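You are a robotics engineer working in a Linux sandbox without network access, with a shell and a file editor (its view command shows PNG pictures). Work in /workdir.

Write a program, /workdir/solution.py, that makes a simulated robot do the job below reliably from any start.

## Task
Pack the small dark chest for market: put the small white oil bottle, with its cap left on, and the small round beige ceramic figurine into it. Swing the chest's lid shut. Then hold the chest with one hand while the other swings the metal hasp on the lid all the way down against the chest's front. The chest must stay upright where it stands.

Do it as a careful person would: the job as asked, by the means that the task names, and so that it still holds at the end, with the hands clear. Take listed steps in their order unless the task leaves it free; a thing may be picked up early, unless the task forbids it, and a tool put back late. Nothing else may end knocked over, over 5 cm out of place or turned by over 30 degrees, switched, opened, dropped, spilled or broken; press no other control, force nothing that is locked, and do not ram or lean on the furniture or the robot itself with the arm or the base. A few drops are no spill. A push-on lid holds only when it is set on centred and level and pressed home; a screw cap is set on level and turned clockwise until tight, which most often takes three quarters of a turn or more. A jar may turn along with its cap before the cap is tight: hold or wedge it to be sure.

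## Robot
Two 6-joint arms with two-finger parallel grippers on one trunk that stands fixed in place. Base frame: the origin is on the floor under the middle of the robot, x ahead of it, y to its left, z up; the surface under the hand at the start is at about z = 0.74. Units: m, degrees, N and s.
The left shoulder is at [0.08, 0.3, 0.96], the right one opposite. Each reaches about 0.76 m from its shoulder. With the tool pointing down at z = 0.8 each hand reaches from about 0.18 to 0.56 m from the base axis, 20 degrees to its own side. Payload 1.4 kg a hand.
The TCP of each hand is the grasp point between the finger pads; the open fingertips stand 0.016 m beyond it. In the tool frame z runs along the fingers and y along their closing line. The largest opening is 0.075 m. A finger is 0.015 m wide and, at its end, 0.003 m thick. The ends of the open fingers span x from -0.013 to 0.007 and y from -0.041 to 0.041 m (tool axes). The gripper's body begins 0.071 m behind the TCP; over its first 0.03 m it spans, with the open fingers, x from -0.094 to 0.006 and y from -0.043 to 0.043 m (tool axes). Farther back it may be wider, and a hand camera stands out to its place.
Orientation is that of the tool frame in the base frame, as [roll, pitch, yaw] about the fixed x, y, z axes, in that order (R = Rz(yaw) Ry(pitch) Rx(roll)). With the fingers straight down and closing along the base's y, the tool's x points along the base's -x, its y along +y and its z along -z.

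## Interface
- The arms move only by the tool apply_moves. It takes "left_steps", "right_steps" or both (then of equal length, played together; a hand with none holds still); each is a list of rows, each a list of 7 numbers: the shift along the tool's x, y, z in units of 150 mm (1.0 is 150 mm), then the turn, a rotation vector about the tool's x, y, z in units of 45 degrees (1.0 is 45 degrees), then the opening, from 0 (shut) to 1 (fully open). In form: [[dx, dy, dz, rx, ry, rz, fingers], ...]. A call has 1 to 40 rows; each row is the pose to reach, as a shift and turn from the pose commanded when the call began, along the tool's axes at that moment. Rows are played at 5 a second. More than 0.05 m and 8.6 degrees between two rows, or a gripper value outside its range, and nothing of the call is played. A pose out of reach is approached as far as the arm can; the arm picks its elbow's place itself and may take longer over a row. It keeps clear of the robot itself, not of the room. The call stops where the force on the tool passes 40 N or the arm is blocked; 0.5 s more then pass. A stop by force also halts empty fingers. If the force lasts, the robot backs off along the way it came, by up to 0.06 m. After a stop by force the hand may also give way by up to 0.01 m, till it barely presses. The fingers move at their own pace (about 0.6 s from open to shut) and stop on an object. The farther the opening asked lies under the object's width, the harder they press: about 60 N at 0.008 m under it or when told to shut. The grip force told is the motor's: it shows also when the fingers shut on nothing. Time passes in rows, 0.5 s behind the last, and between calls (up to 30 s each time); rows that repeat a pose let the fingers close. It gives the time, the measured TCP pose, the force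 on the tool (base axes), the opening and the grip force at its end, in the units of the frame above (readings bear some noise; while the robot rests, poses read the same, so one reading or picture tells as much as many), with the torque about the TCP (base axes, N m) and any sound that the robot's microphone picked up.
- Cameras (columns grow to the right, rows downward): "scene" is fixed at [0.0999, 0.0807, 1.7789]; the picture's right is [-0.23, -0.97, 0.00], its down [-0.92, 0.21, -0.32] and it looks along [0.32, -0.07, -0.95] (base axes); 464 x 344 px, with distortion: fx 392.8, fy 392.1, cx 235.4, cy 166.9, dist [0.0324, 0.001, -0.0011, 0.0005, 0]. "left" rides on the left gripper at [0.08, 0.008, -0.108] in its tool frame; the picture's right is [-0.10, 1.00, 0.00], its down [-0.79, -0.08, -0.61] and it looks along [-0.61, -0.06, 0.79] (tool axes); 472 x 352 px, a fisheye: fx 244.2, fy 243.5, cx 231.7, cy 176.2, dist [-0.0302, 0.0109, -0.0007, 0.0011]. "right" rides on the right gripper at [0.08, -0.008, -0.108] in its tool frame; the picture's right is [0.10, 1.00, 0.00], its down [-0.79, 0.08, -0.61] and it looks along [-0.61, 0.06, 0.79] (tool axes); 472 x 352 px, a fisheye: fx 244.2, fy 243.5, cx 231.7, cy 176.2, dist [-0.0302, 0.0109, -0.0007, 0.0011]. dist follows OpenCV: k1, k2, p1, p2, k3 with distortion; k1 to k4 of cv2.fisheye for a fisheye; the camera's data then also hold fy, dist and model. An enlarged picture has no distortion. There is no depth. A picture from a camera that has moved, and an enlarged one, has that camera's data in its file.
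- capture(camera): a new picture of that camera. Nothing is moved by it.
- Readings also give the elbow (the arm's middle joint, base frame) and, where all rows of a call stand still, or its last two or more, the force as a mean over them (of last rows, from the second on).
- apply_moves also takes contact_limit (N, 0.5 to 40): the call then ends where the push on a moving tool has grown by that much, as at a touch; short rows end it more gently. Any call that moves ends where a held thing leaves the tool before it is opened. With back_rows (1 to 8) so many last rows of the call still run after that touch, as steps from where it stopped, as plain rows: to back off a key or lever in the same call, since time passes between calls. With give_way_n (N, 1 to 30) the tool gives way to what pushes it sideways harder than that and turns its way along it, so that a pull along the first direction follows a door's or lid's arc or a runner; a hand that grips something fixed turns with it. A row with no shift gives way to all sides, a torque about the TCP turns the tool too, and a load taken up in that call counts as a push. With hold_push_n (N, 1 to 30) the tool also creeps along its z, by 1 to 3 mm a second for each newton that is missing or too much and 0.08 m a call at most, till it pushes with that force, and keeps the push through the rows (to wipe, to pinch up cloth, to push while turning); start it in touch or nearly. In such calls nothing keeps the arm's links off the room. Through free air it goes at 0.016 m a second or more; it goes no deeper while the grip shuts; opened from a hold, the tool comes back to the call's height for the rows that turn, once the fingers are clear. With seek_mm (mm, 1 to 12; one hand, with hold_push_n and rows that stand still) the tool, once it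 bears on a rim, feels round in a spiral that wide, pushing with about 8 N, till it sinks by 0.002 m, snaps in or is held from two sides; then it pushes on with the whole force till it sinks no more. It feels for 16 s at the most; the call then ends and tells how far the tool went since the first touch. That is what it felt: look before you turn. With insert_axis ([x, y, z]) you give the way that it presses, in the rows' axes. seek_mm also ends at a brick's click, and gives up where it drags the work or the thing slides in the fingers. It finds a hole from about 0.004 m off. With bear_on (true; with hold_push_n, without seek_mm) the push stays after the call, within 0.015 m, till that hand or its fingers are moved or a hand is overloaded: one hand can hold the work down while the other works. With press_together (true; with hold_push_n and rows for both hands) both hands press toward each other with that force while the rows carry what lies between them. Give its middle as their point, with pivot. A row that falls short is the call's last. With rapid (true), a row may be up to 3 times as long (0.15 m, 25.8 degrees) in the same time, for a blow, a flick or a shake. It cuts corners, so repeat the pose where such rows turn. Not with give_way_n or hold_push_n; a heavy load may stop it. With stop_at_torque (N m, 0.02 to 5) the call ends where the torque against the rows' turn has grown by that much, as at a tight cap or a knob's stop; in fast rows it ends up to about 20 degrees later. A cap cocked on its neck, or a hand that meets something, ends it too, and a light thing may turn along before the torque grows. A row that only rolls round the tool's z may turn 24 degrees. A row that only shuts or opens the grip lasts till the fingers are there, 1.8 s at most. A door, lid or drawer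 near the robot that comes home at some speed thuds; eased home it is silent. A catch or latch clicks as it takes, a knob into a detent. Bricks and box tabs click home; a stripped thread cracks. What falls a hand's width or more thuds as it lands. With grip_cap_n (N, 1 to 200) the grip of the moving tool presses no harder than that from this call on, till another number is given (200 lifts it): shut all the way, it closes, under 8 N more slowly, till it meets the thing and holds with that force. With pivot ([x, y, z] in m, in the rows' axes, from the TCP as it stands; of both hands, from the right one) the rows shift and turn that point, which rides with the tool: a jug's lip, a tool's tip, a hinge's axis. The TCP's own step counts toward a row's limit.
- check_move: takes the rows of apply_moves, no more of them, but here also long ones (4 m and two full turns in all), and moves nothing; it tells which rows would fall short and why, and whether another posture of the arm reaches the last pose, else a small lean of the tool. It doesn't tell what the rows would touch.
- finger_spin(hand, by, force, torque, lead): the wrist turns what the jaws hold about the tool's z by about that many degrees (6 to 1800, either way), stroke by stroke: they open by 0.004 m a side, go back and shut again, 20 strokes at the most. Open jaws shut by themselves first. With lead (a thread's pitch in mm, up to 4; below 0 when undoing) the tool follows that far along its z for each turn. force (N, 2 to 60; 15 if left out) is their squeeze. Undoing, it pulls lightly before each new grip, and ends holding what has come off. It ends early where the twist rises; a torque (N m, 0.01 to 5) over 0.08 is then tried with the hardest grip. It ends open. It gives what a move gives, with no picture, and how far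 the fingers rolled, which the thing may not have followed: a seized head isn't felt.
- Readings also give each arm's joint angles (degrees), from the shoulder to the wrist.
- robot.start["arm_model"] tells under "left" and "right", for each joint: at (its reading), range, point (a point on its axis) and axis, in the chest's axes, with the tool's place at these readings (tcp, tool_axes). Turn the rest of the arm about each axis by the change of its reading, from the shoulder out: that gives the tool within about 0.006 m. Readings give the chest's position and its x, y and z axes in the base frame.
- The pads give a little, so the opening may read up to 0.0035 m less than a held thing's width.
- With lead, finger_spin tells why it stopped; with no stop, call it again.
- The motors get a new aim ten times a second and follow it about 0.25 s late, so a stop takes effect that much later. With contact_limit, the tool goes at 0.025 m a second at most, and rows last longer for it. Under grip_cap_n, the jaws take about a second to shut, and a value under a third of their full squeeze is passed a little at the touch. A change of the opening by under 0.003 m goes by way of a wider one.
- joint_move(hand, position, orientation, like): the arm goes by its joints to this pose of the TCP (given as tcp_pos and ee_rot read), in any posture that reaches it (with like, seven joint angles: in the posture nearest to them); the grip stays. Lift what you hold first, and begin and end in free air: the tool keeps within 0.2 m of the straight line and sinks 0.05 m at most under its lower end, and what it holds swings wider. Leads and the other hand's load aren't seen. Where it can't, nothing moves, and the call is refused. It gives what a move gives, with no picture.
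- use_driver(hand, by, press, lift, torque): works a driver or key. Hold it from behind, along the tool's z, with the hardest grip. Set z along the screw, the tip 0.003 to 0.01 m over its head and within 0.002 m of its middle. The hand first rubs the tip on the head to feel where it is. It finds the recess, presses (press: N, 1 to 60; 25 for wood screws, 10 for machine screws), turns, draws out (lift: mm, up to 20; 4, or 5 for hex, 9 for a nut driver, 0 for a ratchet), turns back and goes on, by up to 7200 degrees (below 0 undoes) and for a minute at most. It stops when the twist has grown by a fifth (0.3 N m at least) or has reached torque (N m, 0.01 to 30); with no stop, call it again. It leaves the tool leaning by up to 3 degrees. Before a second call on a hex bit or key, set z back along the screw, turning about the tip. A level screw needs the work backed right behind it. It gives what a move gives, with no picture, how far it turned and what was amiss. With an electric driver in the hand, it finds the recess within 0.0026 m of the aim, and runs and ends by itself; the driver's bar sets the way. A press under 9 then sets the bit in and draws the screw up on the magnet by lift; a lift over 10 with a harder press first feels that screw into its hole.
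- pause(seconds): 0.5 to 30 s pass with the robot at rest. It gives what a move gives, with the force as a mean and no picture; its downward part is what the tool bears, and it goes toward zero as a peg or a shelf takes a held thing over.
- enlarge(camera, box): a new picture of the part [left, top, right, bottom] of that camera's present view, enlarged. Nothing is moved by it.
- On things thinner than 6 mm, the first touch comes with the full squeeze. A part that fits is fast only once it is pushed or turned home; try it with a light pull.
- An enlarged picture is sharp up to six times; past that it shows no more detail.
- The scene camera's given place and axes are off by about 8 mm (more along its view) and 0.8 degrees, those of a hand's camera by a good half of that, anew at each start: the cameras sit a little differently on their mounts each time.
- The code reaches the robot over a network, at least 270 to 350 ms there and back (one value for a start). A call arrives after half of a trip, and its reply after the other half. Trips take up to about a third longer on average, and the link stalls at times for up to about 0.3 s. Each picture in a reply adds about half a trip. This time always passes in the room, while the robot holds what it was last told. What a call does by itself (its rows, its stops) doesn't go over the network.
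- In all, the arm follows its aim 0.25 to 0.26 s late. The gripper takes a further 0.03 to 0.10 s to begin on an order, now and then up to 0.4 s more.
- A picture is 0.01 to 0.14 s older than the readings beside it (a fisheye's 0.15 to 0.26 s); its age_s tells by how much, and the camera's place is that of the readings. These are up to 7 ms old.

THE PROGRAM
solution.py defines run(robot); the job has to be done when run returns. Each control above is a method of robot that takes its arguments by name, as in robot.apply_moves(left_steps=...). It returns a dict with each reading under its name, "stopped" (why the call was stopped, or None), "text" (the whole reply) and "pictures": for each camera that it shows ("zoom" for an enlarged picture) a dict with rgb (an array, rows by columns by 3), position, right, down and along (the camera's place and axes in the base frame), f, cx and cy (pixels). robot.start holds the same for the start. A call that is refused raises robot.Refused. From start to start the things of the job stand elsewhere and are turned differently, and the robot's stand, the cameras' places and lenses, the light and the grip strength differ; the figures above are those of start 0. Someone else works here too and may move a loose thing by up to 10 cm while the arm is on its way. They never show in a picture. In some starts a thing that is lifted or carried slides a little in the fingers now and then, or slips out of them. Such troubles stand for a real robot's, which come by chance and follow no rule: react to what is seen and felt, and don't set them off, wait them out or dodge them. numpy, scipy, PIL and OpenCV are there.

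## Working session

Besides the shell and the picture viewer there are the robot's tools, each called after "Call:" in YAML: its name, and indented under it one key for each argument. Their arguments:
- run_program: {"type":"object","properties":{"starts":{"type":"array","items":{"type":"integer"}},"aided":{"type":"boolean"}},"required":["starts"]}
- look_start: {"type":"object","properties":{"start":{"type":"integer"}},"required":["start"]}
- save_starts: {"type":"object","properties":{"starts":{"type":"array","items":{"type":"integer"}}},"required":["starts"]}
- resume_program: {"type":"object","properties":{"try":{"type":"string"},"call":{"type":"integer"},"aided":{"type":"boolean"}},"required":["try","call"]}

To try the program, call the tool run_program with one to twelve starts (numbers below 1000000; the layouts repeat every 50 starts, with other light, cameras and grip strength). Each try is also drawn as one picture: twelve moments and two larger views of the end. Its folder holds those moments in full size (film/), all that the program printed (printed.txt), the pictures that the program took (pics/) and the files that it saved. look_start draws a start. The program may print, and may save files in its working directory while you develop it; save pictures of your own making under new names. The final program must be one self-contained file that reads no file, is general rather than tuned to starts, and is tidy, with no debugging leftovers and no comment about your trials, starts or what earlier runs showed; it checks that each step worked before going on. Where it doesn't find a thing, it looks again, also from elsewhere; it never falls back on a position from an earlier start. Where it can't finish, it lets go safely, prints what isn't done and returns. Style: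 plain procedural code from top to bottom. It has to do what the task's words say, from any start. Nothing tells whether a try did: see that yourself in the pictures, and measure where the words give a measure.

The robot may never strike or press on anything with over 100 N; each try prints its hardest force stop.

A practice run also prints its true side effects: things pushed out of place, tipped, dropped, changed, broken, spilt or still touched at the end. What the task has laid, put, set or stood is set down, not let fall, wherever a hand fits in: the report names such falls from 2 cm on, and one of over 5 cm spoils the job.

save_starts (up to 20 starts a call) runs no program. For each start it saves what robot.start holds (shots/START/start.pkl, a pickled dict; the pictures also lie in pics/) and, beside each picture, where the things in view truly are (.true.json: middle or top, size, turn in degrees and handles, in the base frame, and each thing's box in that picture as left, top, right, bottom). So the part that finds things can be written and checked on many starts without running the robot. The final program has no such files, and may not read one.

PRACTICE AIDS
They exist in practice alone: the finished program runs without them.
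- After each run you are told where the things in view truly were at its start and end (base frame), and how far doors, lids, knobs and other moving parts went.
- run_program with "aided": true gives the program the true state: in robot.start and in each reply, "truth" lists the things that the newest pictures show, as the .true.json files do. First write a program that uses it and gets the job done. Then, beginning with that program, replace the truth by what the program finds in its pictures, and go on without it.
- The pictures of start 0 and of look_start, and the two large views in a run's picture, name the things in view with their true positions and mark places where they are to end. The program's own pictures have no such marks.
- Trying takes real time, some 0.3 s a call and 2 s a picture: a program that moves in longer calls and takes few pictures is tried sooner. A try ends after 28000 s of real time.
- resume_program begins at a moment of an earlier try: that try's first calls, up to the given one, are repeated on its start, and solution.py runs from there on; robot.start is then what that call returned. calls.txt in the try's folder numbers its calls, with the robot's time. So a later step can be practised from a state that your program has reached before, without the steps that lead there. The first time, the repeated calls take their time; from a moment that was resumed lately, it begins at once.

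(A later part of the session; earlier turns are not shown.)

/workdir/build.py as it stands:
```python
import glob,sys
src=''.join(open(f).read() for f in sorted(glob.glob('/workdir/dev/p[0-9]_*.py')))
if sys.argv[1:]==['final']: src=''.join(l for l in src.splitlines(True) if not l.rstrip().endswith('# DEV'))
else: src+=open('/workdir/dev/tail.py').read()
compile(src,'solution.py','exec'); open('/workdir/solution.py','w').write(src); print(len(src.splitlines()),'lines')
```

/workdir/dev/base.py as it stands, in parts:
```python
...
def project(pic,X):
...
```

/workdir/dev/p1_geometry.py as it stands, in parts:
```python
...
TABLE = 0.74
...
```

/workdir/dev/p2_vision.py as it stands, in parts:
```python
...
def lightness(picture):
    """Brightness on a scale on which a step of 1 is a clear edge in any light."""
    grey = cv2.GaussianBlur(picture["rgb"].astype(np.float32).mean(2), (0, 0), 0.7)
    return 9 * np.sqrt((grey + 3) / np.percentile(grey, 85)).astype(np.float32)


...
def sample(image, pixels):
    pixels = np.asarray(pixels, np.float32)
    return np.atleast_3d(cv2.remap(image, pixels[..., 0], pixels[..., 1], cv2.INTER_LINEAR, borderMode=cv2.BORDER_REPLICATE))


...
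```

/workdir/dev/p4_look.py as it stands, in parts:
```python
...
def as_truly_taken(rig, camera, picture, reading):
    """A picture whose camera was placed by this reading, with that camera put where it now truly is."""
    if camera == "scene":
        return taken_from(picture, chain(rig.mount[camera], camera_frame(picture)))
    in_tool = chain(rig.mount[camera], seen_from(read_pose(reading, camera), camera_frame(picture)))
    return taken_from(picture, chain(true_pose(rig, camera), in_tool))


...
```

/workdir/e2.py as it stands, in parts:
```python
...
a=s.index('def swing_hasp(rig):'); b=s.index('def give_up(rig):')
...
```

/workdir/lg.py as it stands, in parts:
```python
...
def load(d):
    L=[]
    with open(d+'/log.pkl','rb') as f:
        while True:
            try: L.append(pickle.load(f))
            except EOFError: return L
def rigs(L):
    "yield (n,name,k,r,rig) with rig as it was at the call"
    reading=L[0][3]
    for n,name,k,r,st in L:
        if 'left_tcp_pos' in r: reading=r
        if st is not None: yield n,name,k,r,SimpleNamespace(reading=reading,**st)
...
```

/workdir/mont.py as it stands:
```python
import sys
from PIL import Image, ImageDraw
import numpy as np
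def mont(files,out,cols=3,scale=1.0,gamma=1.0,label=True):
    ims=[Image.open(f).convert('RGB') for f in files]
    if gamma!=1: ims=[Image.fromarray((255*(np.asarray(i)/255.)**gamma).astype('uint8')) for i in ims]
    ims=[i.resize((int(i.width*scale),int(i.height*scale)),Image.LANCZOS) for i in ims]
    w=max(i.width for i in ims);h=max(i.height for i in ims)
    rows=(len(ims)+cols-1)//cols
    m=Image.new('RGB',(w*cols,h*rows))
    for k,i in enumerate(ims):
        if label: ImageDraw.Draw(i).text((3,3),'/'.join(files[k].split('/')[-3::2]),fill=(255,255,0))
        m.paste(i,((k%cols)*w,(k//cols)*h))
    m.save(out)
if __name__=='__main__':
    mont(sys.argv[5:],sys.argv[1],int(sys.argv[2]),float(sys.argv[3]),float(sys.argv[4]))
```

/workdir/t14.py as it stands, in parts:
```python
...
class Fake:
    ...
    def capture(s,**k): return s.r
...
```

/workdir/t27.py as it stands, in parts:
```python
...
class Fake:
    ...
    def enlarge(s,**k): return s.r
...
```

```bash
cd /workdir && cat > chk.py <<'E'
import sys,glob,json,re
from mont import mont
files=[]
for d in sorted(glob.glob(sys.argv[1])):
    p=sorted(glob.glob(d+'/pics/*.png'))
    names=[x.split('_')[-1][:-4] for x in p]
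    # last run of three zooms before the lid is shut
    idx=[i for i in range(len(p)-3) if names[i:i+3]==['zoom']*3 and names[i+3] in('left','right') and int(p[i+2].split('/')[-1][:3])-int(p[i].split('/')[-1][:3])==2]
    files+=[p[idx[-1]+1] if idx else p[-3],p[-2]]
mont(files,'/tmp/a.png',int(sys.argv[2]) if sys.argv[2:] else 6,0.5,0.6)
E
python3 chk.py 'runs/058*'; cat mkres2.py; cat dev/inject.py; cat t54.py; cat dev/p2_vision.py
```

```text
from lg import *
import base64,zlib,os
L=load('runs/053_start256'); st=[x for x in L if x[0]==74][0][4]
start={k:v for k,v in L[0][3].items() if k!='truth'}; start['pictures']={c:dict(p,rgb=p['rgb']*0) for c,p in start['pictures'].items()}
st=dict(st,seen={'bottle':st['seen']['bottle'][1],'figurine':st['seen']['figurine'][1]},load=None)
os.system('python3 build.py')
open('solution.py','a').write('''
import base64, zlib
def run(robot):
    robot = watched(robot); now = robot.start
    st, robot.start = pickle.loads(zlib.decompress(base64.b64decode(%r)))
    rig = robot.rig = SimpleNamespace(robot=robot, reading=now, **st)
    rig.seen = {t.name: (t, rig.seen[t.name]) for t in (BOTTLE, FIGURINE)}
    rig.command = {hand: read_pose(now, hand) for hand in SIDE}
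    finish(rig, 1, retry=False)
'''%(base64.b64encode(zlib.compress(pickle.dumps((st,start))))))
import os
_play, INJ = play, dict(done=set(), rng=np.random.default_rng(int.from_bytes(os.urandom(4), 'little')))
def play(rig, commands, **options):
    load = rig.load
    if load and load.hand in commands and len(commands[load.hand]) > 10 and load.thing.name not in INJ['done']:
        INJ['done'].add(load.thing.name)
        if load.thing.name in WHICH:
            hand = load.hand; poses = commands[hand]; k = int(INJ['rng'].integers(3, len(poses) - 3))
            note('INJECT', load.thing.name, k, len(poses))
            had = rig.command[hand]; w = rig.reading[hand + '_opening']
            rows = [[*s / 0.15, *turn_of(a) / 45, 0.0 if i < k else (w + 0.012) / FULL_OPENING] for i, (s, a) in enumerate(seen_from(had, p) for p in poses[:k + 2])]
            rig.reading = rig.robot.apply_moves(**{hand + '_steps': np.array(rows + rows[-1:] * 3).tolist()})
            rig.command[hand] = poses[k + 1]; rig.load = None
            raise Setback('injected slip')
    return _play(rig, commands, **options)
import json,sys,time,numpy as np
from solution import *
def layout(s):
    T={}
    for c in ['scene','left','right']:
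        for t in json.load(open(f'shots/{s}/pics/000_{c}.true.json'))['things']: T.setdefault(t['name'],t)
    c=T['small dark chest'];R=yaw(c['yaw']+90)
    C=(np.array([*c['centre'][:2],TABLE])+R@[0.006,0,0],R)
    return C,np.array([*T['small oil bottle']['centre'][:2],TABLE]),np.array([*T['cream hen figurine']['centre'][:2],TABLE])
def mkrig(C):
    return SimpleNamespace(chest=C,lid=LID_OPEN,seen={},first_seen={},lifted=set(),load=None,misses=dict.fromkeys(SIDE,0),drift={h:(np.zeros(3),np.eye(3)) for h in SIDE})
if __name__=='__main__':
    for s in range(40):
        C,B,F=layout(s)
        print(s,np.round(C[0][:2],3),round(heading_of(C[1][:,0])),'B',np.round(into(C,B)[:2],3),'F',np.round(into(C,F)[:2],3))


# ---------------------------------------------------------------- pictures and outlines

def camera_frame(picture):
    return picture["position"], np.column_stack([picture["right"], picture["down"], picture["along"]])


def taken_from(picture, frame):
    return dict(picture, position=frame[0], right=frame[1][:, 0], down=frame[1][:, 1], along=frame[1][:, 2])


def project(picture, points):
    """Pixels at which points of the base frame appear."""
    x, y, z = np.moveaxis(into(camera_frame(picture), points), -1, 0)
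    k = picture.get("dist")
    if picture.get("model") == "fisheye":
        off_axis = np.hypot(x, y) + 1e-12
        angle = np.arctan2(off_axis, z)
        gain = angle * np.polyval([k[3], k[2], k[1], k[0], 1], angle ** 2) / off_axis
        x, y = x * gain, y * gain
    else:
        x, y = x / np.maximum(z, 1e-3), y / np.maximum(z, 1e-3)
        if k is not None:
            r2 = x * x + y * y
            gain = np.polyval([k[4], k[1], k[0], 1], r2)
            x, y = (x * gain + 2 * k[2] * x * y + k[3] * (r2 + 2 * x * x),
                    y * gain + 2 * k[3] * x * y + k[2] * (r2 + 2 * y * y))
    return np.stack([picture["cx"] + picture["f"] * x, picture["cy"] + picture.get("fy", picture["f"]) * y], -1)


def sight_line(picture, pixel):
    """Direction in the base frame along which a pixel looks."""
    lens = np.array([[picture["f"], 0, picture["cx"]], [0, picture.get("fy", picture["f"]), picture["cy"]], [0, 0, 1]])
    undistort = cv2.fisheye.undistortPoints if picture.get("model") == "fisheye" else cv2.undistortPoints
    x, y = undistort(np.array([[pixel]], float), lens, np.array(picture.get("dist", np.zeros(4)), float))[0, 0]
    return unit(camera_frame(picture)[1] @ [x, y, 1.0])


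def lightness(picture):
    """Brightness on a scale on which a step of 1 is a clear edge in any light."""
    grey = cv2.GaussianBlur(picture["rgb"].astype(np.float32).mean(2), (0, 0), 0.7)
    return 9 * np.sqrt((grey + 3) / np.percentile(grey, 85)).astype(np.float32)


def unlike(picture, thing):
    """How little each pixel has of the thing's colour, whatever the shade.

    The figurine is yellower than the table. The bottle is bluer, and its cap is much darker.
    """
    rgb = cv2.GaussianBlur(picture["rgb"].astype(np.float32), (0, 0), 0.8)
    red, green, blue = np.moveaxis(np.log(rgb + 20), -1, 0)
    image = thing.warmth * (blue - (red + green) / 2)
    if thing is BOTTLE:
        image += 7 * np.minimum(rgb.mean(2) / np.percentile(rgb, 70), 0.55)
    return image.astype(np.float32)


def contrasts(picture, thing):
    """Layers of which at least one rises across the thing's outline: it may be darker or lighter than what is behind it."""
    shade = thing.shade * lightness(picture)
    return np.dstack([unlike(picture, thing), shade, -shade])


def sample(image, pixels):
    pixels = np.asarray(pixels, np.float32)
    return np.atleast_3d(cv2.remap(image, pixels[..., 0], pixels[..., 1], cv2.INTER_LINEAR, borderMode=cv2.BORDER_REPLICATE))


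def edge_points(start, end, bright, step):
    """Rows of (point, direction along the edge, direction to its bright side) for a straight edge."""
    start, end = np.asarray(start, float), np.asarray(end, float)
    count = max(1, round(np.linalg.norm(end - start) / step))
    return [(start + (end - start) * (i + 0.5) / count, unit(end - start), bright) for i in range(count)]


def silhouette(parts, eye, step, marks=()):
    """The outline that convex parts, given by their corners, show together to an eye; it is dark on the inside.

    Marks are further edges on the first part; they are kept where no other part covers them.
    """
    view = unit(np.vstack(parts).mean(0) - eye)
    across = unit(np.cross(view, [0.13, 0.27, 0.95]))

    def flat(points):
        rays = points - eye
        return (1000 * rays @ np.column_stack([across, np.cross(view, across)]) / np.maximum(rays @ view, 1e-3)[:, None]).astype(np.float32)

    rims = [part[cv2.convexHull(flat(part), returnPoints=False)[:, 0]] for part in parts]
    outline = []
    for rim in rims:
        rows = list(marks) if rim is rims[0] else []
        for start, end in zip(rim, np.roll(rim, -1, 0)):
            outward = unit(np.cross(end - start, start - eye))
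            rows += edge_points(start, end, outward * np.sign(outward @ (start - rim.mean(0))), step)
        rows = np.array(rows)
        for other in (flat(other) for other in rims if other is not rim):
            rows = rows[[cv2.pointPolygonTest(other, (float(x), float(y)), False) < 0 for x, y in flat(rows[:, 0])]]
        outline.append(rows)
    return np.concatenate(outline)


def chest_parts(lid):
    """The corners of the box and of the lid's dome."""
    box = [(x * (DEPTH - dx), y * (WIDTH - dy), RIM / 2 + z * (RIM / 2 - dz))
           for x, y, z in product((-1, 1), repeat=3) for dx, dy, dz in 0.0012 * (1 - np.eye(3))]
    return np.array(box), out_of(lid_frame(lid), [(-along, y, up) for along, up in LID_SECTION for y in (-WIDTH, WIDTH)])


def rib_outline(eye, lid):
    """The edges of the two pale round ribs that run over the lid's dome, where the dome faces the eye."""
    rows, across = [], np.array([0.0, 1.0, 0.0])
    section = out_of(lid_frame(lid), [(-along, 0, up) for along, up in LID_SECTION])
    for (start, end), y in product(zip(section, section[1:]), (-0.045, 0.045)):
        outward = np.cross(across, unit(end - start))
        axis = np.array([start, end]) + y * across + 0.0018 * outward
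        view = unit(eye - axis.mean(0))
        flank = unit(np.cross(end - start, view))
        if view @ outward > 0.4:
            rows += [row for side in (flank, -flank) for row in edge_points(*axis + 0.0015 * side, -side, 0.01)]
    return rows


def chest_outline(eye, lid):
    """The dark chest's silhouette, and those edges of its pale straps and ribs, its opening and its lid that show to the eye."""
    def facing(rows, *normals):
        return [row for row in rows if all(unit(eye - row[0]) @ normal > 0.15 for normal in normals)]

    front, side, marks = np.array([-1.0, 0, 0]), np.array([0, np.sign(eye[1]), 0]), []
    for face, (y, bright) in product((front, -front), ((-0.0508, 1), (-0.0402, -1), (0.0402, 1), (0.0508, -1))):
        foot = (DEPTH + 0.001) * face + [0, y, 0]
        marks += facing(edge_points(foot + 0.004 * UP, foot + 0.13 * UP, (0, bright, 0), 0.01), face)
    for z, bright in ((0.012, -1), (0.0625, 1), (0.0725, -1), (0.123, 1)):
        middle = (WIDTH + 0.001) * side + z * UP
        marks += facing(edge_points(middle - 0.045 * front, middle + 0.045 * front, bright * UP, 0.01), side)
    if lid:
        for reach, along in ((WIDTH - WALL, 0.04 * front), (WIDTH, 0.045 * front)):
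            middle = reach * side + RIM * UP
            marks += facing(edge_points(middle - along, middle + along, side, 0.01), side, UP)
        middle = (DEPTH - WALL) * front + RIM * UP
        marks += facing(edge_points(middle - 0.06 * side, middle + 0.06 * side, front, 0.008), UP)
    rows = [*silhouette(chest_parts(lid), eye, 0.007, marks), *rib_outline(eye, lid)]
    if lid:
        middle, axes = out_of(lid_frame(lid), 2 * DEPTH * front), lid_frame(lid)[1]
        rows += facing(edge_points(middle - 0.06 * side, middle + 0.06 * side, axes @ UP, 0.007), axes @ front, -axes @ UP)
    rows = np.array(rows)
    cells = np.round(unit(rows[:, 0] - eye) * np.linalg.norm(eye - 0.1 * UP) / 0.004)
    return rows[np.unique(cells, axis=0, return_index=True)[1]]


def hasp_outline(eye):
    """The long sides of the hasp's plate and the rim of its lip."""
    corners = [(-0.001, HASP_HALF_WIDTH, -0.006), (-0.001, HASP_HALF_WIDTH, -HASP_LENGTH), (-HASP_LIP, HASP_HALF_WIDTH, -HASP_LENGTH)]
    rows = edge_points(corners[2], np.multiply(corners[2], [1, -1, 1]), (1, 0, 1), 0.001)
    for side in (1, -1):
        for start, end in zip(corners, corners[1:]):
            rows += edge_points(np.multiply(start, [1, side, 1]), np.multiply(end, [1, side, 1]), (0, -side, 0), 0.003)
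    return np.array(rows)


def thing_parts(thing):
    angles = np.radians(range(0, 360, 15))
    return [np.array([(r * np.cos(a), r * np.sin(a), z) for r, z in rings for a in angles]) for rings in thing.rings]


def thing_outline(eye, thing):
    """The thing's silhouette and the near halves of its creases."""
    spokes = np.array([yaw(angle)[:, 0] for angle in range(0, 360, 15)])
    rows = [(radius * spoke + z * UP, np.cross(UP, spoke), bright * UP) for radius, z, bright in thing.creases
            for spoke in spokes if unit(eye - radius * spoke - z * UP) @ spoke > 0.2]
    return np.array([*silhouette(thing_parts(thing), eye, 0.003), *rows])


def finger_outline(opening):
    """The edges of its own dark fingers that a hand's camera sees against the table."""
    rows = []
    for side in (1, -1):
        outer = [(0.006, side * (opening / 2 + thickness), z) for z, thickness in ((0.012, 0.0032), (-0.0117, 0.0074), (-0.046, 0.0217))]
        inner = [(x, side * opening / 2, z) for z, x in ((0.012, -0.0103), (0.0, -0.017), (-0.03, -0.0365))]
        for line, bright, step in ((outer, side, 0.003), (inner, -side, 0.004)):
            for start, end in zip(line, line[1:]):
                rows += edge_points(start, end, (0, bright, 0), step)
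        tip = [(0.006, side * (opening / 2 + thickness), 0.0152) for thickness in (0.0007, 0.0015)]
        rows += edge_points(*tip, (1, 0, 1), 0.0003)
    return np.array(rows)


def cover(picture, parts, margin):
    """True where convex parts, given by their corners, fill the picture."""
    mask = np.zeros(picture["rgb"].shape[:2], np.uint8)
    for points in parts:
        cv2.fillConvexPoly(mask, cv2.convexHull(np.clip(project(picture, points), -5000, 5000).astype(np.int32)), 1)
    size = 2 * int(np.radians(margin) * picture["f"]) + 1
    return cv2.dilate(mask, np.ones((size, size), np.uint8)) > 0


def draw_outline(picture, outline, pose, hidden):
    """Points of an outline that the picture can show at this pose, their pixels, and unit steps to their bright side."""
    rows = outline(into(pose, picture["position"]))
    pixels, along, bright = (project(picture, out_of(pose, rows[:, 0] + shift)) for shift in (0, 1e-4 * rows[:, 1], 1e-4 * rows[:, 2]))
    normals = unit((along - pixels) @ [[0, 1], [-1, 0]])
    normals *= np.sign(np.sum(normals * (bright - pixels), 1))[:, None]
    height, width = picture["rgb"].shape[:2]
    keep = np.all((pixels > 3) & (pixels < [width - 4, height - 4]), 1)
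    if hidden is not None:
        keep[keep] = ~hidden[pixels[keep, 1].astype(int), pixels[keep, 0].astype(int)]
    return rows[keep, 0], pixels[keep], normals[keep]


def search(picture, image, outline, guesses, span, stride, hidden=None):
    """Slide each guess's outline over the picture by up to span pixels; gives (score, pose, guess), best first."""
    soft = cv2.GaussianBlur(image, (0, 0), 0.6 * stride)
    slope = np.stack([np.atleast_3d(cv2.Sobel(soft, cv2.CV_32F, dx, 1 - dx)) * stride / 4 for dx in (1, 0)], -1)
    if hidden is not None:
        slope[hidden] = 0
    slope = np.pad(slope, [(span + 1, span + 1)] * 2 + [(0, 0)] * 2)
    steps = np.arange(-span, span + 1, stride)
    shifts = np.stack(np.meshgrid(steps, steps), -1).reshape(-1, 2)
    found = []
    for guess in guesses:
        _, pixels, normals = draw_outline(picture, outline, guess, None)
        if len(pixels) < 12:
            continue
        columns, rows = np.moveaxis(np.round(pixels).astype(int) + span + 1 + shifts[:, None], -1, 0)
        scores = np.clip(np.einsum("splk,pk->spl", slope[rows, columns], normals).max(2), -0.3, 1).sum(1) / np.sqrt(len(pixels))
        middle = pixels.mean(0)
        swing = turn_between(sight_line(picture, middle), sight_line(picture, middle + shifts[scores.argmax()]))
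        found.append((scores.max(), turned(guess, swing, picture["position"]), guess))
    return sorted(found, key=lambda item: -item[0])


def fit(picture, image, outline, pose, guess, pivot, shift_spread, turn_spread, reach, hidden=None):
    """Pull an outline onto the picture's edges, within reach pixels.

    The result may differ from the guess by about the given shift and the given turn round the pivot.
    Gives the pose, the share of the outline that lies on an edge, and the number of its points that do.
    """
    spread = np.concatenate([np.broadcast_to(shift_spread, 3), np.broadcast_to(turn_spread, 3)]).astype(float)

    def moved(change):
        return shifted(turned(guess, change[3:], pivot), change[:3])

    change = np.concatenate([np.zeros(3), turn_of(pose[1] @ guess[1].T)])
    change[:3] = pose[0] - moved(change)[0]
    for limit in np.maximum(reach * np.array([1, 1, 0.7, 0.5, 0.35, 0.25, 0.25]), 2.5):
        points, pixels, normals = draw_outline(picture, outline, moved(change), hidden)
        if len(points) < 12:
            return moved(change), 0.0, 0
        offsets = np.arange(-limit - 1.5, limit + 1.6, 0.5)
        profiles = sample(image, pixels[:, None] + offsets[:, None] * normals[:, None])
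        steps, offsets = (profiles[:, 6:] - profiles[:, :-6]).max(2), offsets[3:-3]
        peak = (np.minimum(steps, 1 + 0.2 * steps) * np.exp(-0.5 * (offsets / limit) ** 2)).argmax(1)
        height = steps[np.arange(len(peak)), peak]
        crest = np.maximum(steps - 0.6 * height[:, None], 0) * (abs(offsets - offsets[peak, None]) <= 2) + 1e-9
        misses = crest @ offsets / crest.sum(1)
        strength = np.clip(1.5 * height - 0.4, 0, 1)
        slopes = np.column_stack([np.sum((project(picture, out_of(moved(change + nudge), points)) - pixels) * normals, 1)
                                  for nudge in np.diag(spread * 1e-3)]) * 1e3
        update = np.zeros(6)
        for _ in range(4):
            weights = strength / (1 + ((misses - slopes @ update) / (0.3 * limit)) ** 2) / (0.5 * limit) ** 2
            update = np.linalg.solve(slopes.T * weights @ slopes + np.eye(6), slopes.T * weights @ misses - change / spread)
        change = change + update * spread
    hits = (abs(misses - slopes @ update) < max(1.0, 0.3 * limit)) * strength
    return moved(change), hits.mean(), hits.sum()


def spots(image, radius):
    """Pixels at which the image has a dark spot of about this radius, the clearest first."""
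    soft = cv2.GaussianBlur(image, (0, 0), 0.15 * radius)
    ring = [np.roll(soft, np.round(1.8 * radius * yaw(angle)[:2, 0]).astype(int), (0, 1)) for angle in range(0, 360, 24)]
    score = np.sort(ring, 0)[2] - cv2.GaussianBlur(image, (0, 0), 0.4 * radius)
    rows, columns = np.nonzero((score == cv2.dilate(score, np.ones((int(3 * radius),) * 2))) & (score > 0.6))
    return np.column_stack([columns, rows])[np.argsort(-score[rows, columns])]


def at_height(picture, direction, height):
    """Where a line of sight comes down to this height."""
    return picture["position"] + direction * (height - picture["position"][2]) / min(direction[2], -1e-3)


def stood_like(picture, pose, guess, middle):
    """The guess, moved at its own height until its middle is seen where the pose has it."""
    point = out_of(guess, middle)
    return shifted(guess, at_height(picture, out_of(pose, middle) - picture["position"], point[2]) - point)
```

View /tmp/a.png

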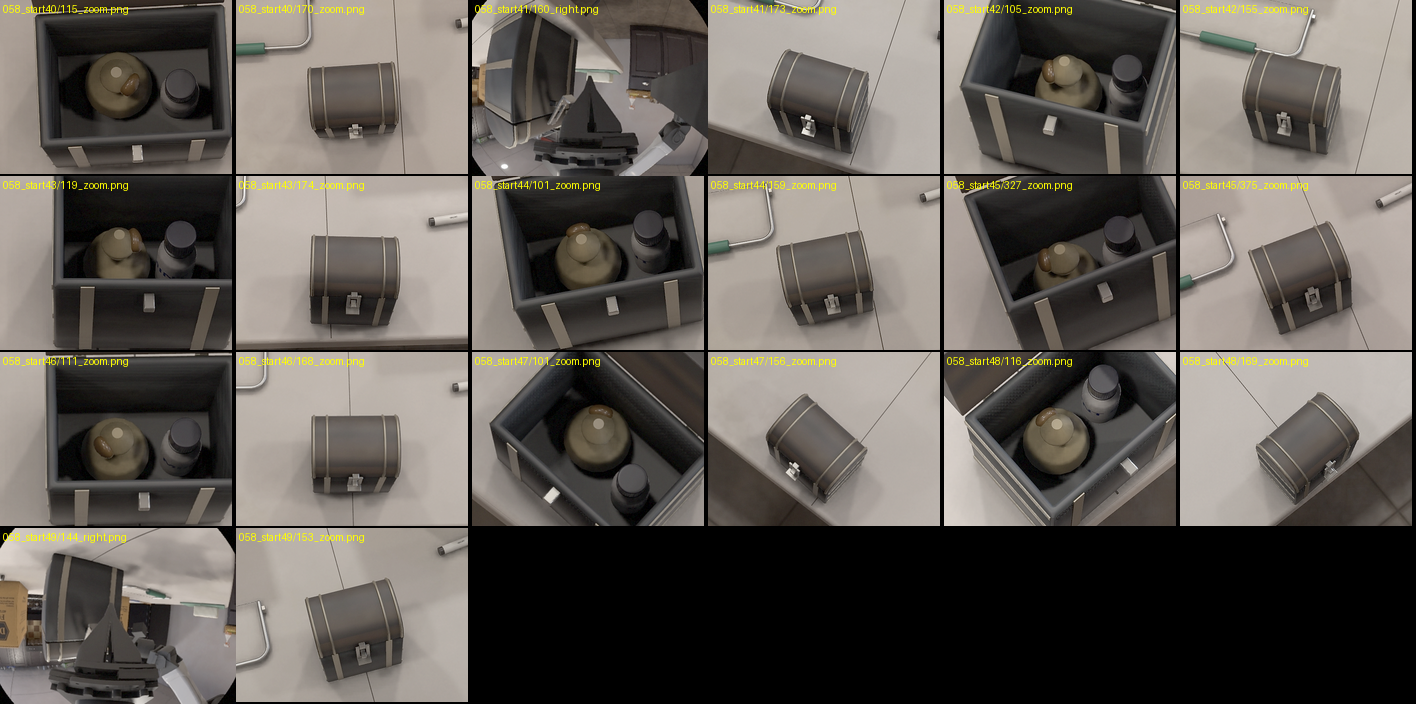

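```bash
cd /workdir && for s in 41 49; do ls runs/058_start$s/pics/*.png | tail -22 | xargs -n1 basename | tr '\n' ' '; echo; done; cat > chk.py <<'E'
import sys,glob,json,re
import numpy as np
from mont import mont
files=[]
for d in sorted(glob.glob(sys.argv[1])):
    p=sorted(glob.glob(d+'/pics/*.png'))
    names=[x.split('_')[-1][:-4] for x in p]
    # the close view just before the last look at the open chest
    idx=[i for i in range(len(p)-4) if names[i:i+2]==['zoom']*2 and set(names[i+2:i+5])=={'left','right'}]
    files+=[p[idx[-2]] if len(idx)>1 else p[-3],p[-2]]
mont(files,'/tmp/a.png',int(sys.argv[2]) if sys.argv[2:] else 6,0.45,0.6)
E
python3 chk.py 'runs/058_start4[19]' 4
```

```text
088_left.png 089_zoom.png 093_left.png 098_left.png 104_left.png 110_left.png 117_zoom.png 118_zoom.png 120_zoom.png 122_left.png 125_left.png 127_left.png 131_right.png 142_zoom.png 143_zoom.png 146_left.png 148_left.png 150_right.png 152_right.png 160_right.png 173_zoom.png 174_zoom.png 
072_zoom.png 075_left.png 077_left.png 078_zoom.png 084_left.png 086_left.png 090_left.png 095_left.png 101_zoom.png 102_zoom.png 104_zoom.png 107_left.png 109_left.png 114_right.png 126_zoom.png 127_zoom.png 129_left.png 133_right.png 135_right.png 144_right.png 153_zoom.png 155_zoom.png 
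```

View /tmp/a.png

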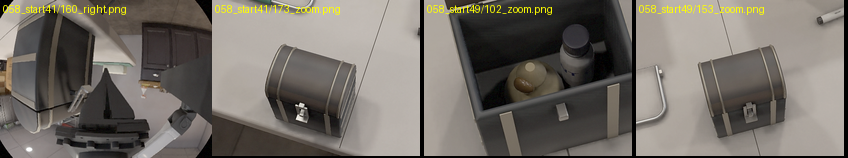

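```bash
cd /workdir && python3 mont.py /tmp/a.png 4 0.6 0.6 runs/058_start41/pics/118_zoom.png runs/058_start45/pics/{211_left,225_zoom,228_zoom}.png; python3 - <<'E'
import json,numpy as np
from solution import *
for n in ['086_left','101_left','173_left','184_left','196_left','211_left','217_zoom','225_zoom','227_left','247_zoom','253_zoom','275_left']:
    j=json.load(open(f'runs/058_start45/pics/{n}.json'))
    print(n,{k:np.round(v,3).tolist() for k,v in j.items() if k in('position','along','right')})
E
cat lg.py
```

```text
086_left {'position': [0.405, 0.206, 0.919], 'right': [-0.066, 0.997, 0.037], 'along': [0.907, 0.075, -0.415]}
101_left {'position': [0.546, 0.364, 0.846], 'right': [0.985, -0.168, 0.026], 'along': [-0.142, -0.897, -0.419]}
173_left {'position': [0.512, 0.366, 0.924], 'right': [0.995, 0.089, 0.046], 'along': [0.1, -0.901, -0.422]}
184_left {'position': [0.387, 0.343, 0.923], 'right': [0.88, 0.473, 0.037], 'along': [0.438, -0.78, -0.447]}
196_left {'position': [0.453, 0.355, 0.846], 'right': [0.984, -0.176, 0.034], 'along': [-0.144, -0.889, -0.434]}
211_left {'position': [0.455, 0.352, 0.919], 'right': [0.982, -0.186, 0.042], 'along': [-0.15, -0.886, -0.438]}
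217_zoom {'position': [0.46, 0.361, 0.82], 'right': [0.977, -0.208, 0.052], 'along': [-0.167, -0.889, -0.427]}
225_zoom {'position': [0.458, 0.362, 0.846], 'right': [0.978, -0.206, 0.04], 'along': [-0.17, -0.887, -0.43]}
227_left {'position': [0.45, 0.351, 0.846], 'right': [0.982, -0.182, 0.04], 'along': [-0.149, -0.896, -0.418]}
247_zoom {'position': [0.374, 0.137, 0.878], 'right': [-0.881, 0.298, -0.368], 'along': [0.462, 0.709, -0.532]}
253_zoom {'position': [0.368, 0.134, 0.84], 'right': [-0.879, 0.303, -0.368], 'along': [0.466, 0.709, -0.529]}
275_left {'position': [0.423, 0.333, 0.951], 'right': [-0.988, -0.126, -0.092], 'along': [0.13, -0.341, -0.931]}
from v1 import *
def load(d):
    L=[]
    with open(d+'/log.pkl','rb') as f:
        while True:
            try: L.append(pickle.load(f))
            except EOFError: return L
def rigs(L):
    "yield (n,name,k,r,rig) with rig as it was at the call"
    reading=L[0][3]
    for n,name,k,r,st in L:
        if 'left_tcp_pos' in r: reading=r
        if st is not None: yield n,name,k,r,SimpleNamespace(reading=reading,**st)
def ht(C,R): z=C[1].T@R[:,2]; return '%4.0f/%3.0f'%(heading_of(z),np.degrees(np.arccos(-z[2])))
if __name__=='__main__':
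    L=load(sys.argv[1]); a,b=int(sys.argv[2]),int(sys.argv[3])
    for n,name,k,r,rig in rigs(L):
        if a<=n<=b and name=='apply_moves':
            for h in SIDE:
                if h+'_steps' in k:
                    P=true_pose(rig,h); print(n,h,len(k[h+'_steps']),'t',r['time'],(into(rig.chest,P[0])*1000).round(1),ht(rig.chest,P[1]),'F',r[h+'_wrist_force'],'o',r[h+'_opening'],joints_for(h,read_pose(r,h)).round())
                    if len(sys.argv)>4:
                        for row in k[h+'_steps']:
                            Q=chain(rig.command[h],(np.array(row[:3])*.15,turn(np.array(row[3:6])*45))); print('     ',(into(rig.chest,Q[0]+rig.drift[h][0])*1000).round(1),ht(rig.chest,Q[1]@rig.drift[h][1]))
```

View /tmp/a.png

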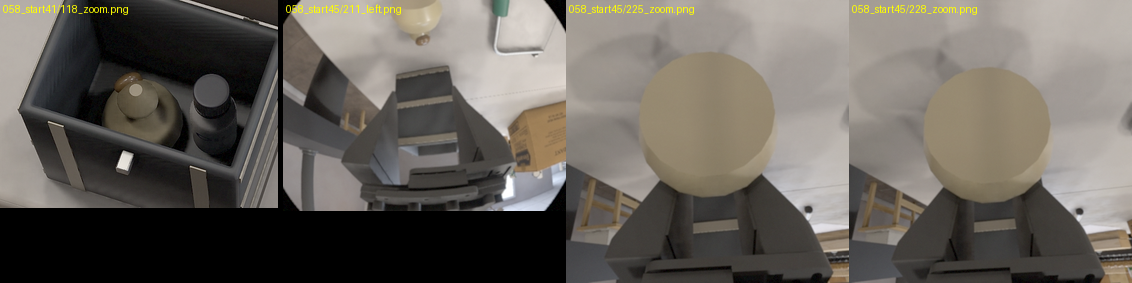

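```bash
cd /workdir && cp solution.py final_058.py && python3 build.py
```

```text
1498 lines
```

Call:
run_program:
  starts: [45]
  aided: true

```text
start 45: the program ran to its end; ended at 265 s after 127 calls; force stops 0; side effects: none; picture: runs/059_start45/film.png
truly, at the start (base frame, m): cream hen figurine middle [0.432, 0.197, 0.777], turned 127.0 degrees; small dark chest middle [0.416, 0.075, 0.807], turned -90.0 degrees; small oil bottle middle [0.382, -0.095, 0.781], turned -90.0 degrees; chest lid middle [0.5, 0.075, 0.922], turned to 100.0 degrees (shut 0.0, open 100.0); chest hasp middle [0.522, 0.075, 1.0], turned to 120.0 degrees (shut 0.0, open 120.0); wire bow middle [0.598, 0.3, 0.75], turned -90.0 degrees; lid middle [0.382, -0.095, 0.818], turned -90.0 degrees; marker pen middle [0.58, -0.195, 0.749], turned -82.0 degrees; top wax paper sheet middle [0.664, -0.593, 0.741]; middle wax paper sheet middle [0.663, -0.595, 0.741]; bottom wax paper sheet middle [0.662, -0.597, 0.74]; second fondant slice middle [0.4, 0.735, 0.784], turned -90.0 degrees; front end fondant slice middle [0.36, 0.735, 0.784], turned -90.0 degrees; third fondant slice middle [0.44, 0.735, 0.784], turned -90.0 degrees
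truly, at the end (base frame, m): small dark chest middle [0.415, 0.078, 0.807], turned -91.0 degrees; chest lid middle [0.421, 0.078, 0.896], turned to -0.0 degrees (shut 0.0, open 100.0); chest hasp middle [0.366, 0.079, 0.854], turned to -0.0 degrees (shut 0.0, open 120.0); kitchen scale middle [0.39, -0.735, 0.749], turned -90.0 degrees
truly, parts that move: chest lid turns from 0 (shut) to 100 (open) degrees: 100 at the start, -0 to 100 on the way, -0 at the end; chest hasp turns from 0 (shut) to 120 (open) degrees: 120 at the start, -0 to 120 on the way, -0 at the end; kitchen scale tare button slides from 0 (shut) to 2 (open) mm: -0 at the start, -0 to -0 on the way, -0 at the end; taped carton front flap turns from 0 (shut) to 150 (open) degrees: -0 at the start, -0 to -0 on the way, -0 at the end; taped carton right flap turns from 0 (shut) to 150 (open) degrees: -0 at the start, -0 to -0 on the way, -0 at the end
Done.
```

```bash
cd /workdir && cat > solution.py <<'E'
def run(robot):
    s=robot.start
    print(s['left_tcp_pos'],s['left_ee_rot'],s['left_wrist_force'],s['left_joint angles']) if 'left_tcp_pos' in s else None
    r=robot.capture(camera='scene'); robot.capture(camera='left'); robot.enlarge(camera='scene',box=[70,130,270,280])
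    for t in r['truth']:
        if 'chest' in t['name'] or 'fig' in t['name']: print(t['name'],t['centre'],t.get('yaw'),t.get('tilt'))
E
```

```text
(no output)
```

Call:
resume_program:
  try: "058_start45"
  call: 209
  aided: true

```text
start 45: the program ran to its end; ended at 404 s after 3 calls; force stops 0; side effects: none; picture: runs/060_start45/film.png
truly, at the start (base frame, m): cream hen figurine middle [0.432, 0.197, 0.777], turned 127.0 degrees; small dark chest middle [0.416, 0.075, 0.807], turned -90.0 degrees; small oil bottle middle [0.382, -0.095, 0.781], turned -90.0 degrees; chest lid middle [0.5, 0.075, 0.922], turned to 100.0 degrees (shut 0.0, open 100.0); chest hasp middle [0.522, 0.075, 1.0], turned to 120.0 degrees (shut 0.0, open 120.0); wire bow middle [0.598, 0.3, 0.75], turned -90.0 degrees; lid middle [0.382, -0.095, 0.818], turned -90.0 degrees; marker pen middle [0.58, -0.195, 0.749], turned -82.0 degrees; top wax paper sheet middle [0.664, -0.593, 0.741]; middle wax paper sheet middle [0.663, -0.595, 0.741]; bottom wax paper sheet middle [0.662, -0.597, 0.74]; second fondant slice middle [0.4, 0.735, 0.784], turned -90.0 degrees; front end fondant slice middle [0.36, 0.735, 0.784], turned -90.0 degrees; third fondant slice middle [0.44, 0.735, 0.784], turned -90.0 degrees
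truly, at the end (base frame, m): cream hen figurine middle [0.437, 0.253, 0.762], turned 179.0 degrees; small dark chest middle [0.416, 0.075, 0.807], turned -90.0 degrees; small oil bottle middle [0.419, 0.045, 0.788], turned -129.0 degrees; chest lid middle [0.5, 0.075, 0.922], turned to 100.0 degrees (shut 0.0, open 100.0); chest hasp middle [0.522, 0.075, 1.0], turned to 120.0 degrees (shut 0.0, open 120.0); lid middle [0.419, 0.045, 0.825], turned -129.0 degrees; wire bow middle [0.599, 0.309, 0.75], turned -88.0 degrees; kitchen scale middle [0.39, -0.735, 0.749], turned -90.0 degrees; kitchen scale tare button middle [0.314, -0.79, 0.759], slid to -0.0 (shut 0.0, open 0.002)
truly, parts that move: chest lid turns from 0 (shut) to 100 (open) degrees: 100 at the start, 100 to 100 on the way, 100 at the end; chest hasp turns from 0 (shut) to 120 (open) degrees: 120 at the start, 120 to 120 on the way, 120 at the end; taped carton front flap turns from 0 (shut) to 150 (open) degrees: -0 at the start, -0 to -0 on the way, -0 at the end; kitchen scale tare button slides from 0 (shut) to 2 (open) mm: -0 at the start, -0 to -0 on the way, -0 at the end
[0.4242, 0.2252, 0.8652] [-153.1, 28.2, -88.0] [0.3, 0.5, 1.9] [20.5, 11.3, 0.0, 124.0, 26.6, 124.2, 100.0]
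cream hen figurine [0.437, 0.253, 0.762] 179.0 103
small dark chest [0.416, 0.075, 0.807] -90.0 0
chest lid [0.5, 0.075, 0.922] None None
chest hasp [0.522, 0.075, 1.0] None None
```

Call:
resume_program:
  try: "058_start45"
  call: 219
  aided: true

```text
start 45: the program ran to its end; ended at 421 s after 3 calls; force stops 0; side effects: figure is still touched; picture: runs/061_start45/film.png
truly, at the start (base frame, m): cream hen figurine middle [0.432, 0.197, 0.777], turned 127.0 degrees; small dark chest middle [0.416, 0.075, 0.807], turned -90.0 degrees; small oil bottle middle [0.382, -0.095, 0.781], turned -90.0 degrees; chest lid middle [0.5, 0.075, 0.922], turned to 100.0 degrees (shut 0.0, open 100.0); chest hasp middle [0.522, 0.075, 1.0], turned to 120.0 degrees (shut 0.0, open 120.0); wire bow middle [0.598, 0.3, 0.75], turned -90.0 degrees; lid middle [0.382, -0.095, 0.818], turned -90.0 degrees; marker pen middle [0.58, -0.195, 0.749], turned -82.0 degrees; top wax paper sheet middle [0.664, -0.593, 0.741]; middle wax paper sheet middle [0.663, -0.595, 0.741]; bottom wax paper sheet middle [0.662, -0.597, 0.74]; second fondant slice middle [0.4, 0.735, 0.784], turned -90.0 degrees; front end fondant slice middle [0.36, 0.735, 0.784], turned -90.0 degrees; third fondant slice middle [0.44, 0.735, 0.784], turned -90.0 degrees
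truly, at the end (base frame, m): cream hen figurine middle [0.433, 0.269, 0.762], turned 145.0 degrees; small dark chest middle [0.436, 0.065, 0.807], turned -88.0 degrees; small oil bottle middle [0.44, 0.035, 0.788], turned -127.0 degrees; chest lid middle [0.521, 0.067, 0.922], turned to 100.0 degrees (shut 0.0, open 100.0); chest hasp middle [0.542, 0.068, 1.0], turned to 120.0 degrees (shut 0.0, open 120.0); wire bow middle [0.599, 0.309, 0.75], turned -88.0 degrees; lid middle [0.44, 0.035, 0.825], turned -127.0 degrees; kitchen scale middle [0.39, -0.735, 0.749], turned -90.0 degrees; kitchen scale tare button middle [0.314, -0.79, 0.759], slid to -0.0 (shut 0.0, open 0.002)
truly, parts that move: chest lid turns from 0 (shut) to 100 (open) degrees: 100 at the start, 100 to 100 on the way, 100 at the end; chest hasp turns from 0 (shut) to 120 (open) degrees: 120 at the start, 120 to 120 on the way, 120 at the end; kitchen scale tare button slides from 0 (shut) to 2 (open) mm: -0 at the start, -0 to -0 on the way, -0 at the end
[0.4304, 0.2282, 0.7658] [-156.1, 14.0, -97.0] [-0.4, -1.2, 6.1] [10.7, 25.7, 0.0, 132.9, -2.3, 104.3, 87.8]
cream hen figurine [0.433, 0.269, 0.762] 146.0 118
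small dark chest [0.436, 0.065, 0.807] -88.0 0
chest lid [0.521, 0.067, 0.922] None None
chest hasp [0.542, 0.068, 1.0] None None
```

```bash
cd /workdir && python3 build.py && cat > t70.py <<'E'
from lg import *
import glob
ims=[]
for d in sorted(glob.glob('runs/05[5-7]*'))[::3]:
    L=load(d)
    caps=[(n,r,rig) for n,name,k,r,rig in rigs(L) if name=='capture' and k['camera']=='scene' and len(rig.seen)==2]
    n,r,rig=caps[0]
    pic=as_truly_taken(rig,'scene',r['pictures']['scene'],rig.reading)
    xs,ys=np.arange(0.8,0.2,-0.004),np.arange(0.5,-0.5,-0.004)
    pts=np.stack(np.broadcast_arrays(xs[:,None],ys,TABLE),-1)
    top=sample(lightness(pic),project(pic,pts))[...,0]
    rough=cv2.morphologyEx(cv2.GaussianBlur(top,(0,0),0.7),cv2.MORPH_GRADIENT,np.ones((3,3)))
    bad=(rough>0.7)|(top<7)
    rgb=sample(pic['rgb'],project(pic,pts)).copy()
    rgb[bad,0]=255
    ims.append(rgb)
cv2.imwrite('/tmp/a.png',cv2.resize(np.vstack([np.hstack(ims[i:i+4]) for i in range(0,12,4)]),None,fx=1.4,fy=1.4)[...,::-1])
E
python3 t70.py
```

```text
1498 lines
```

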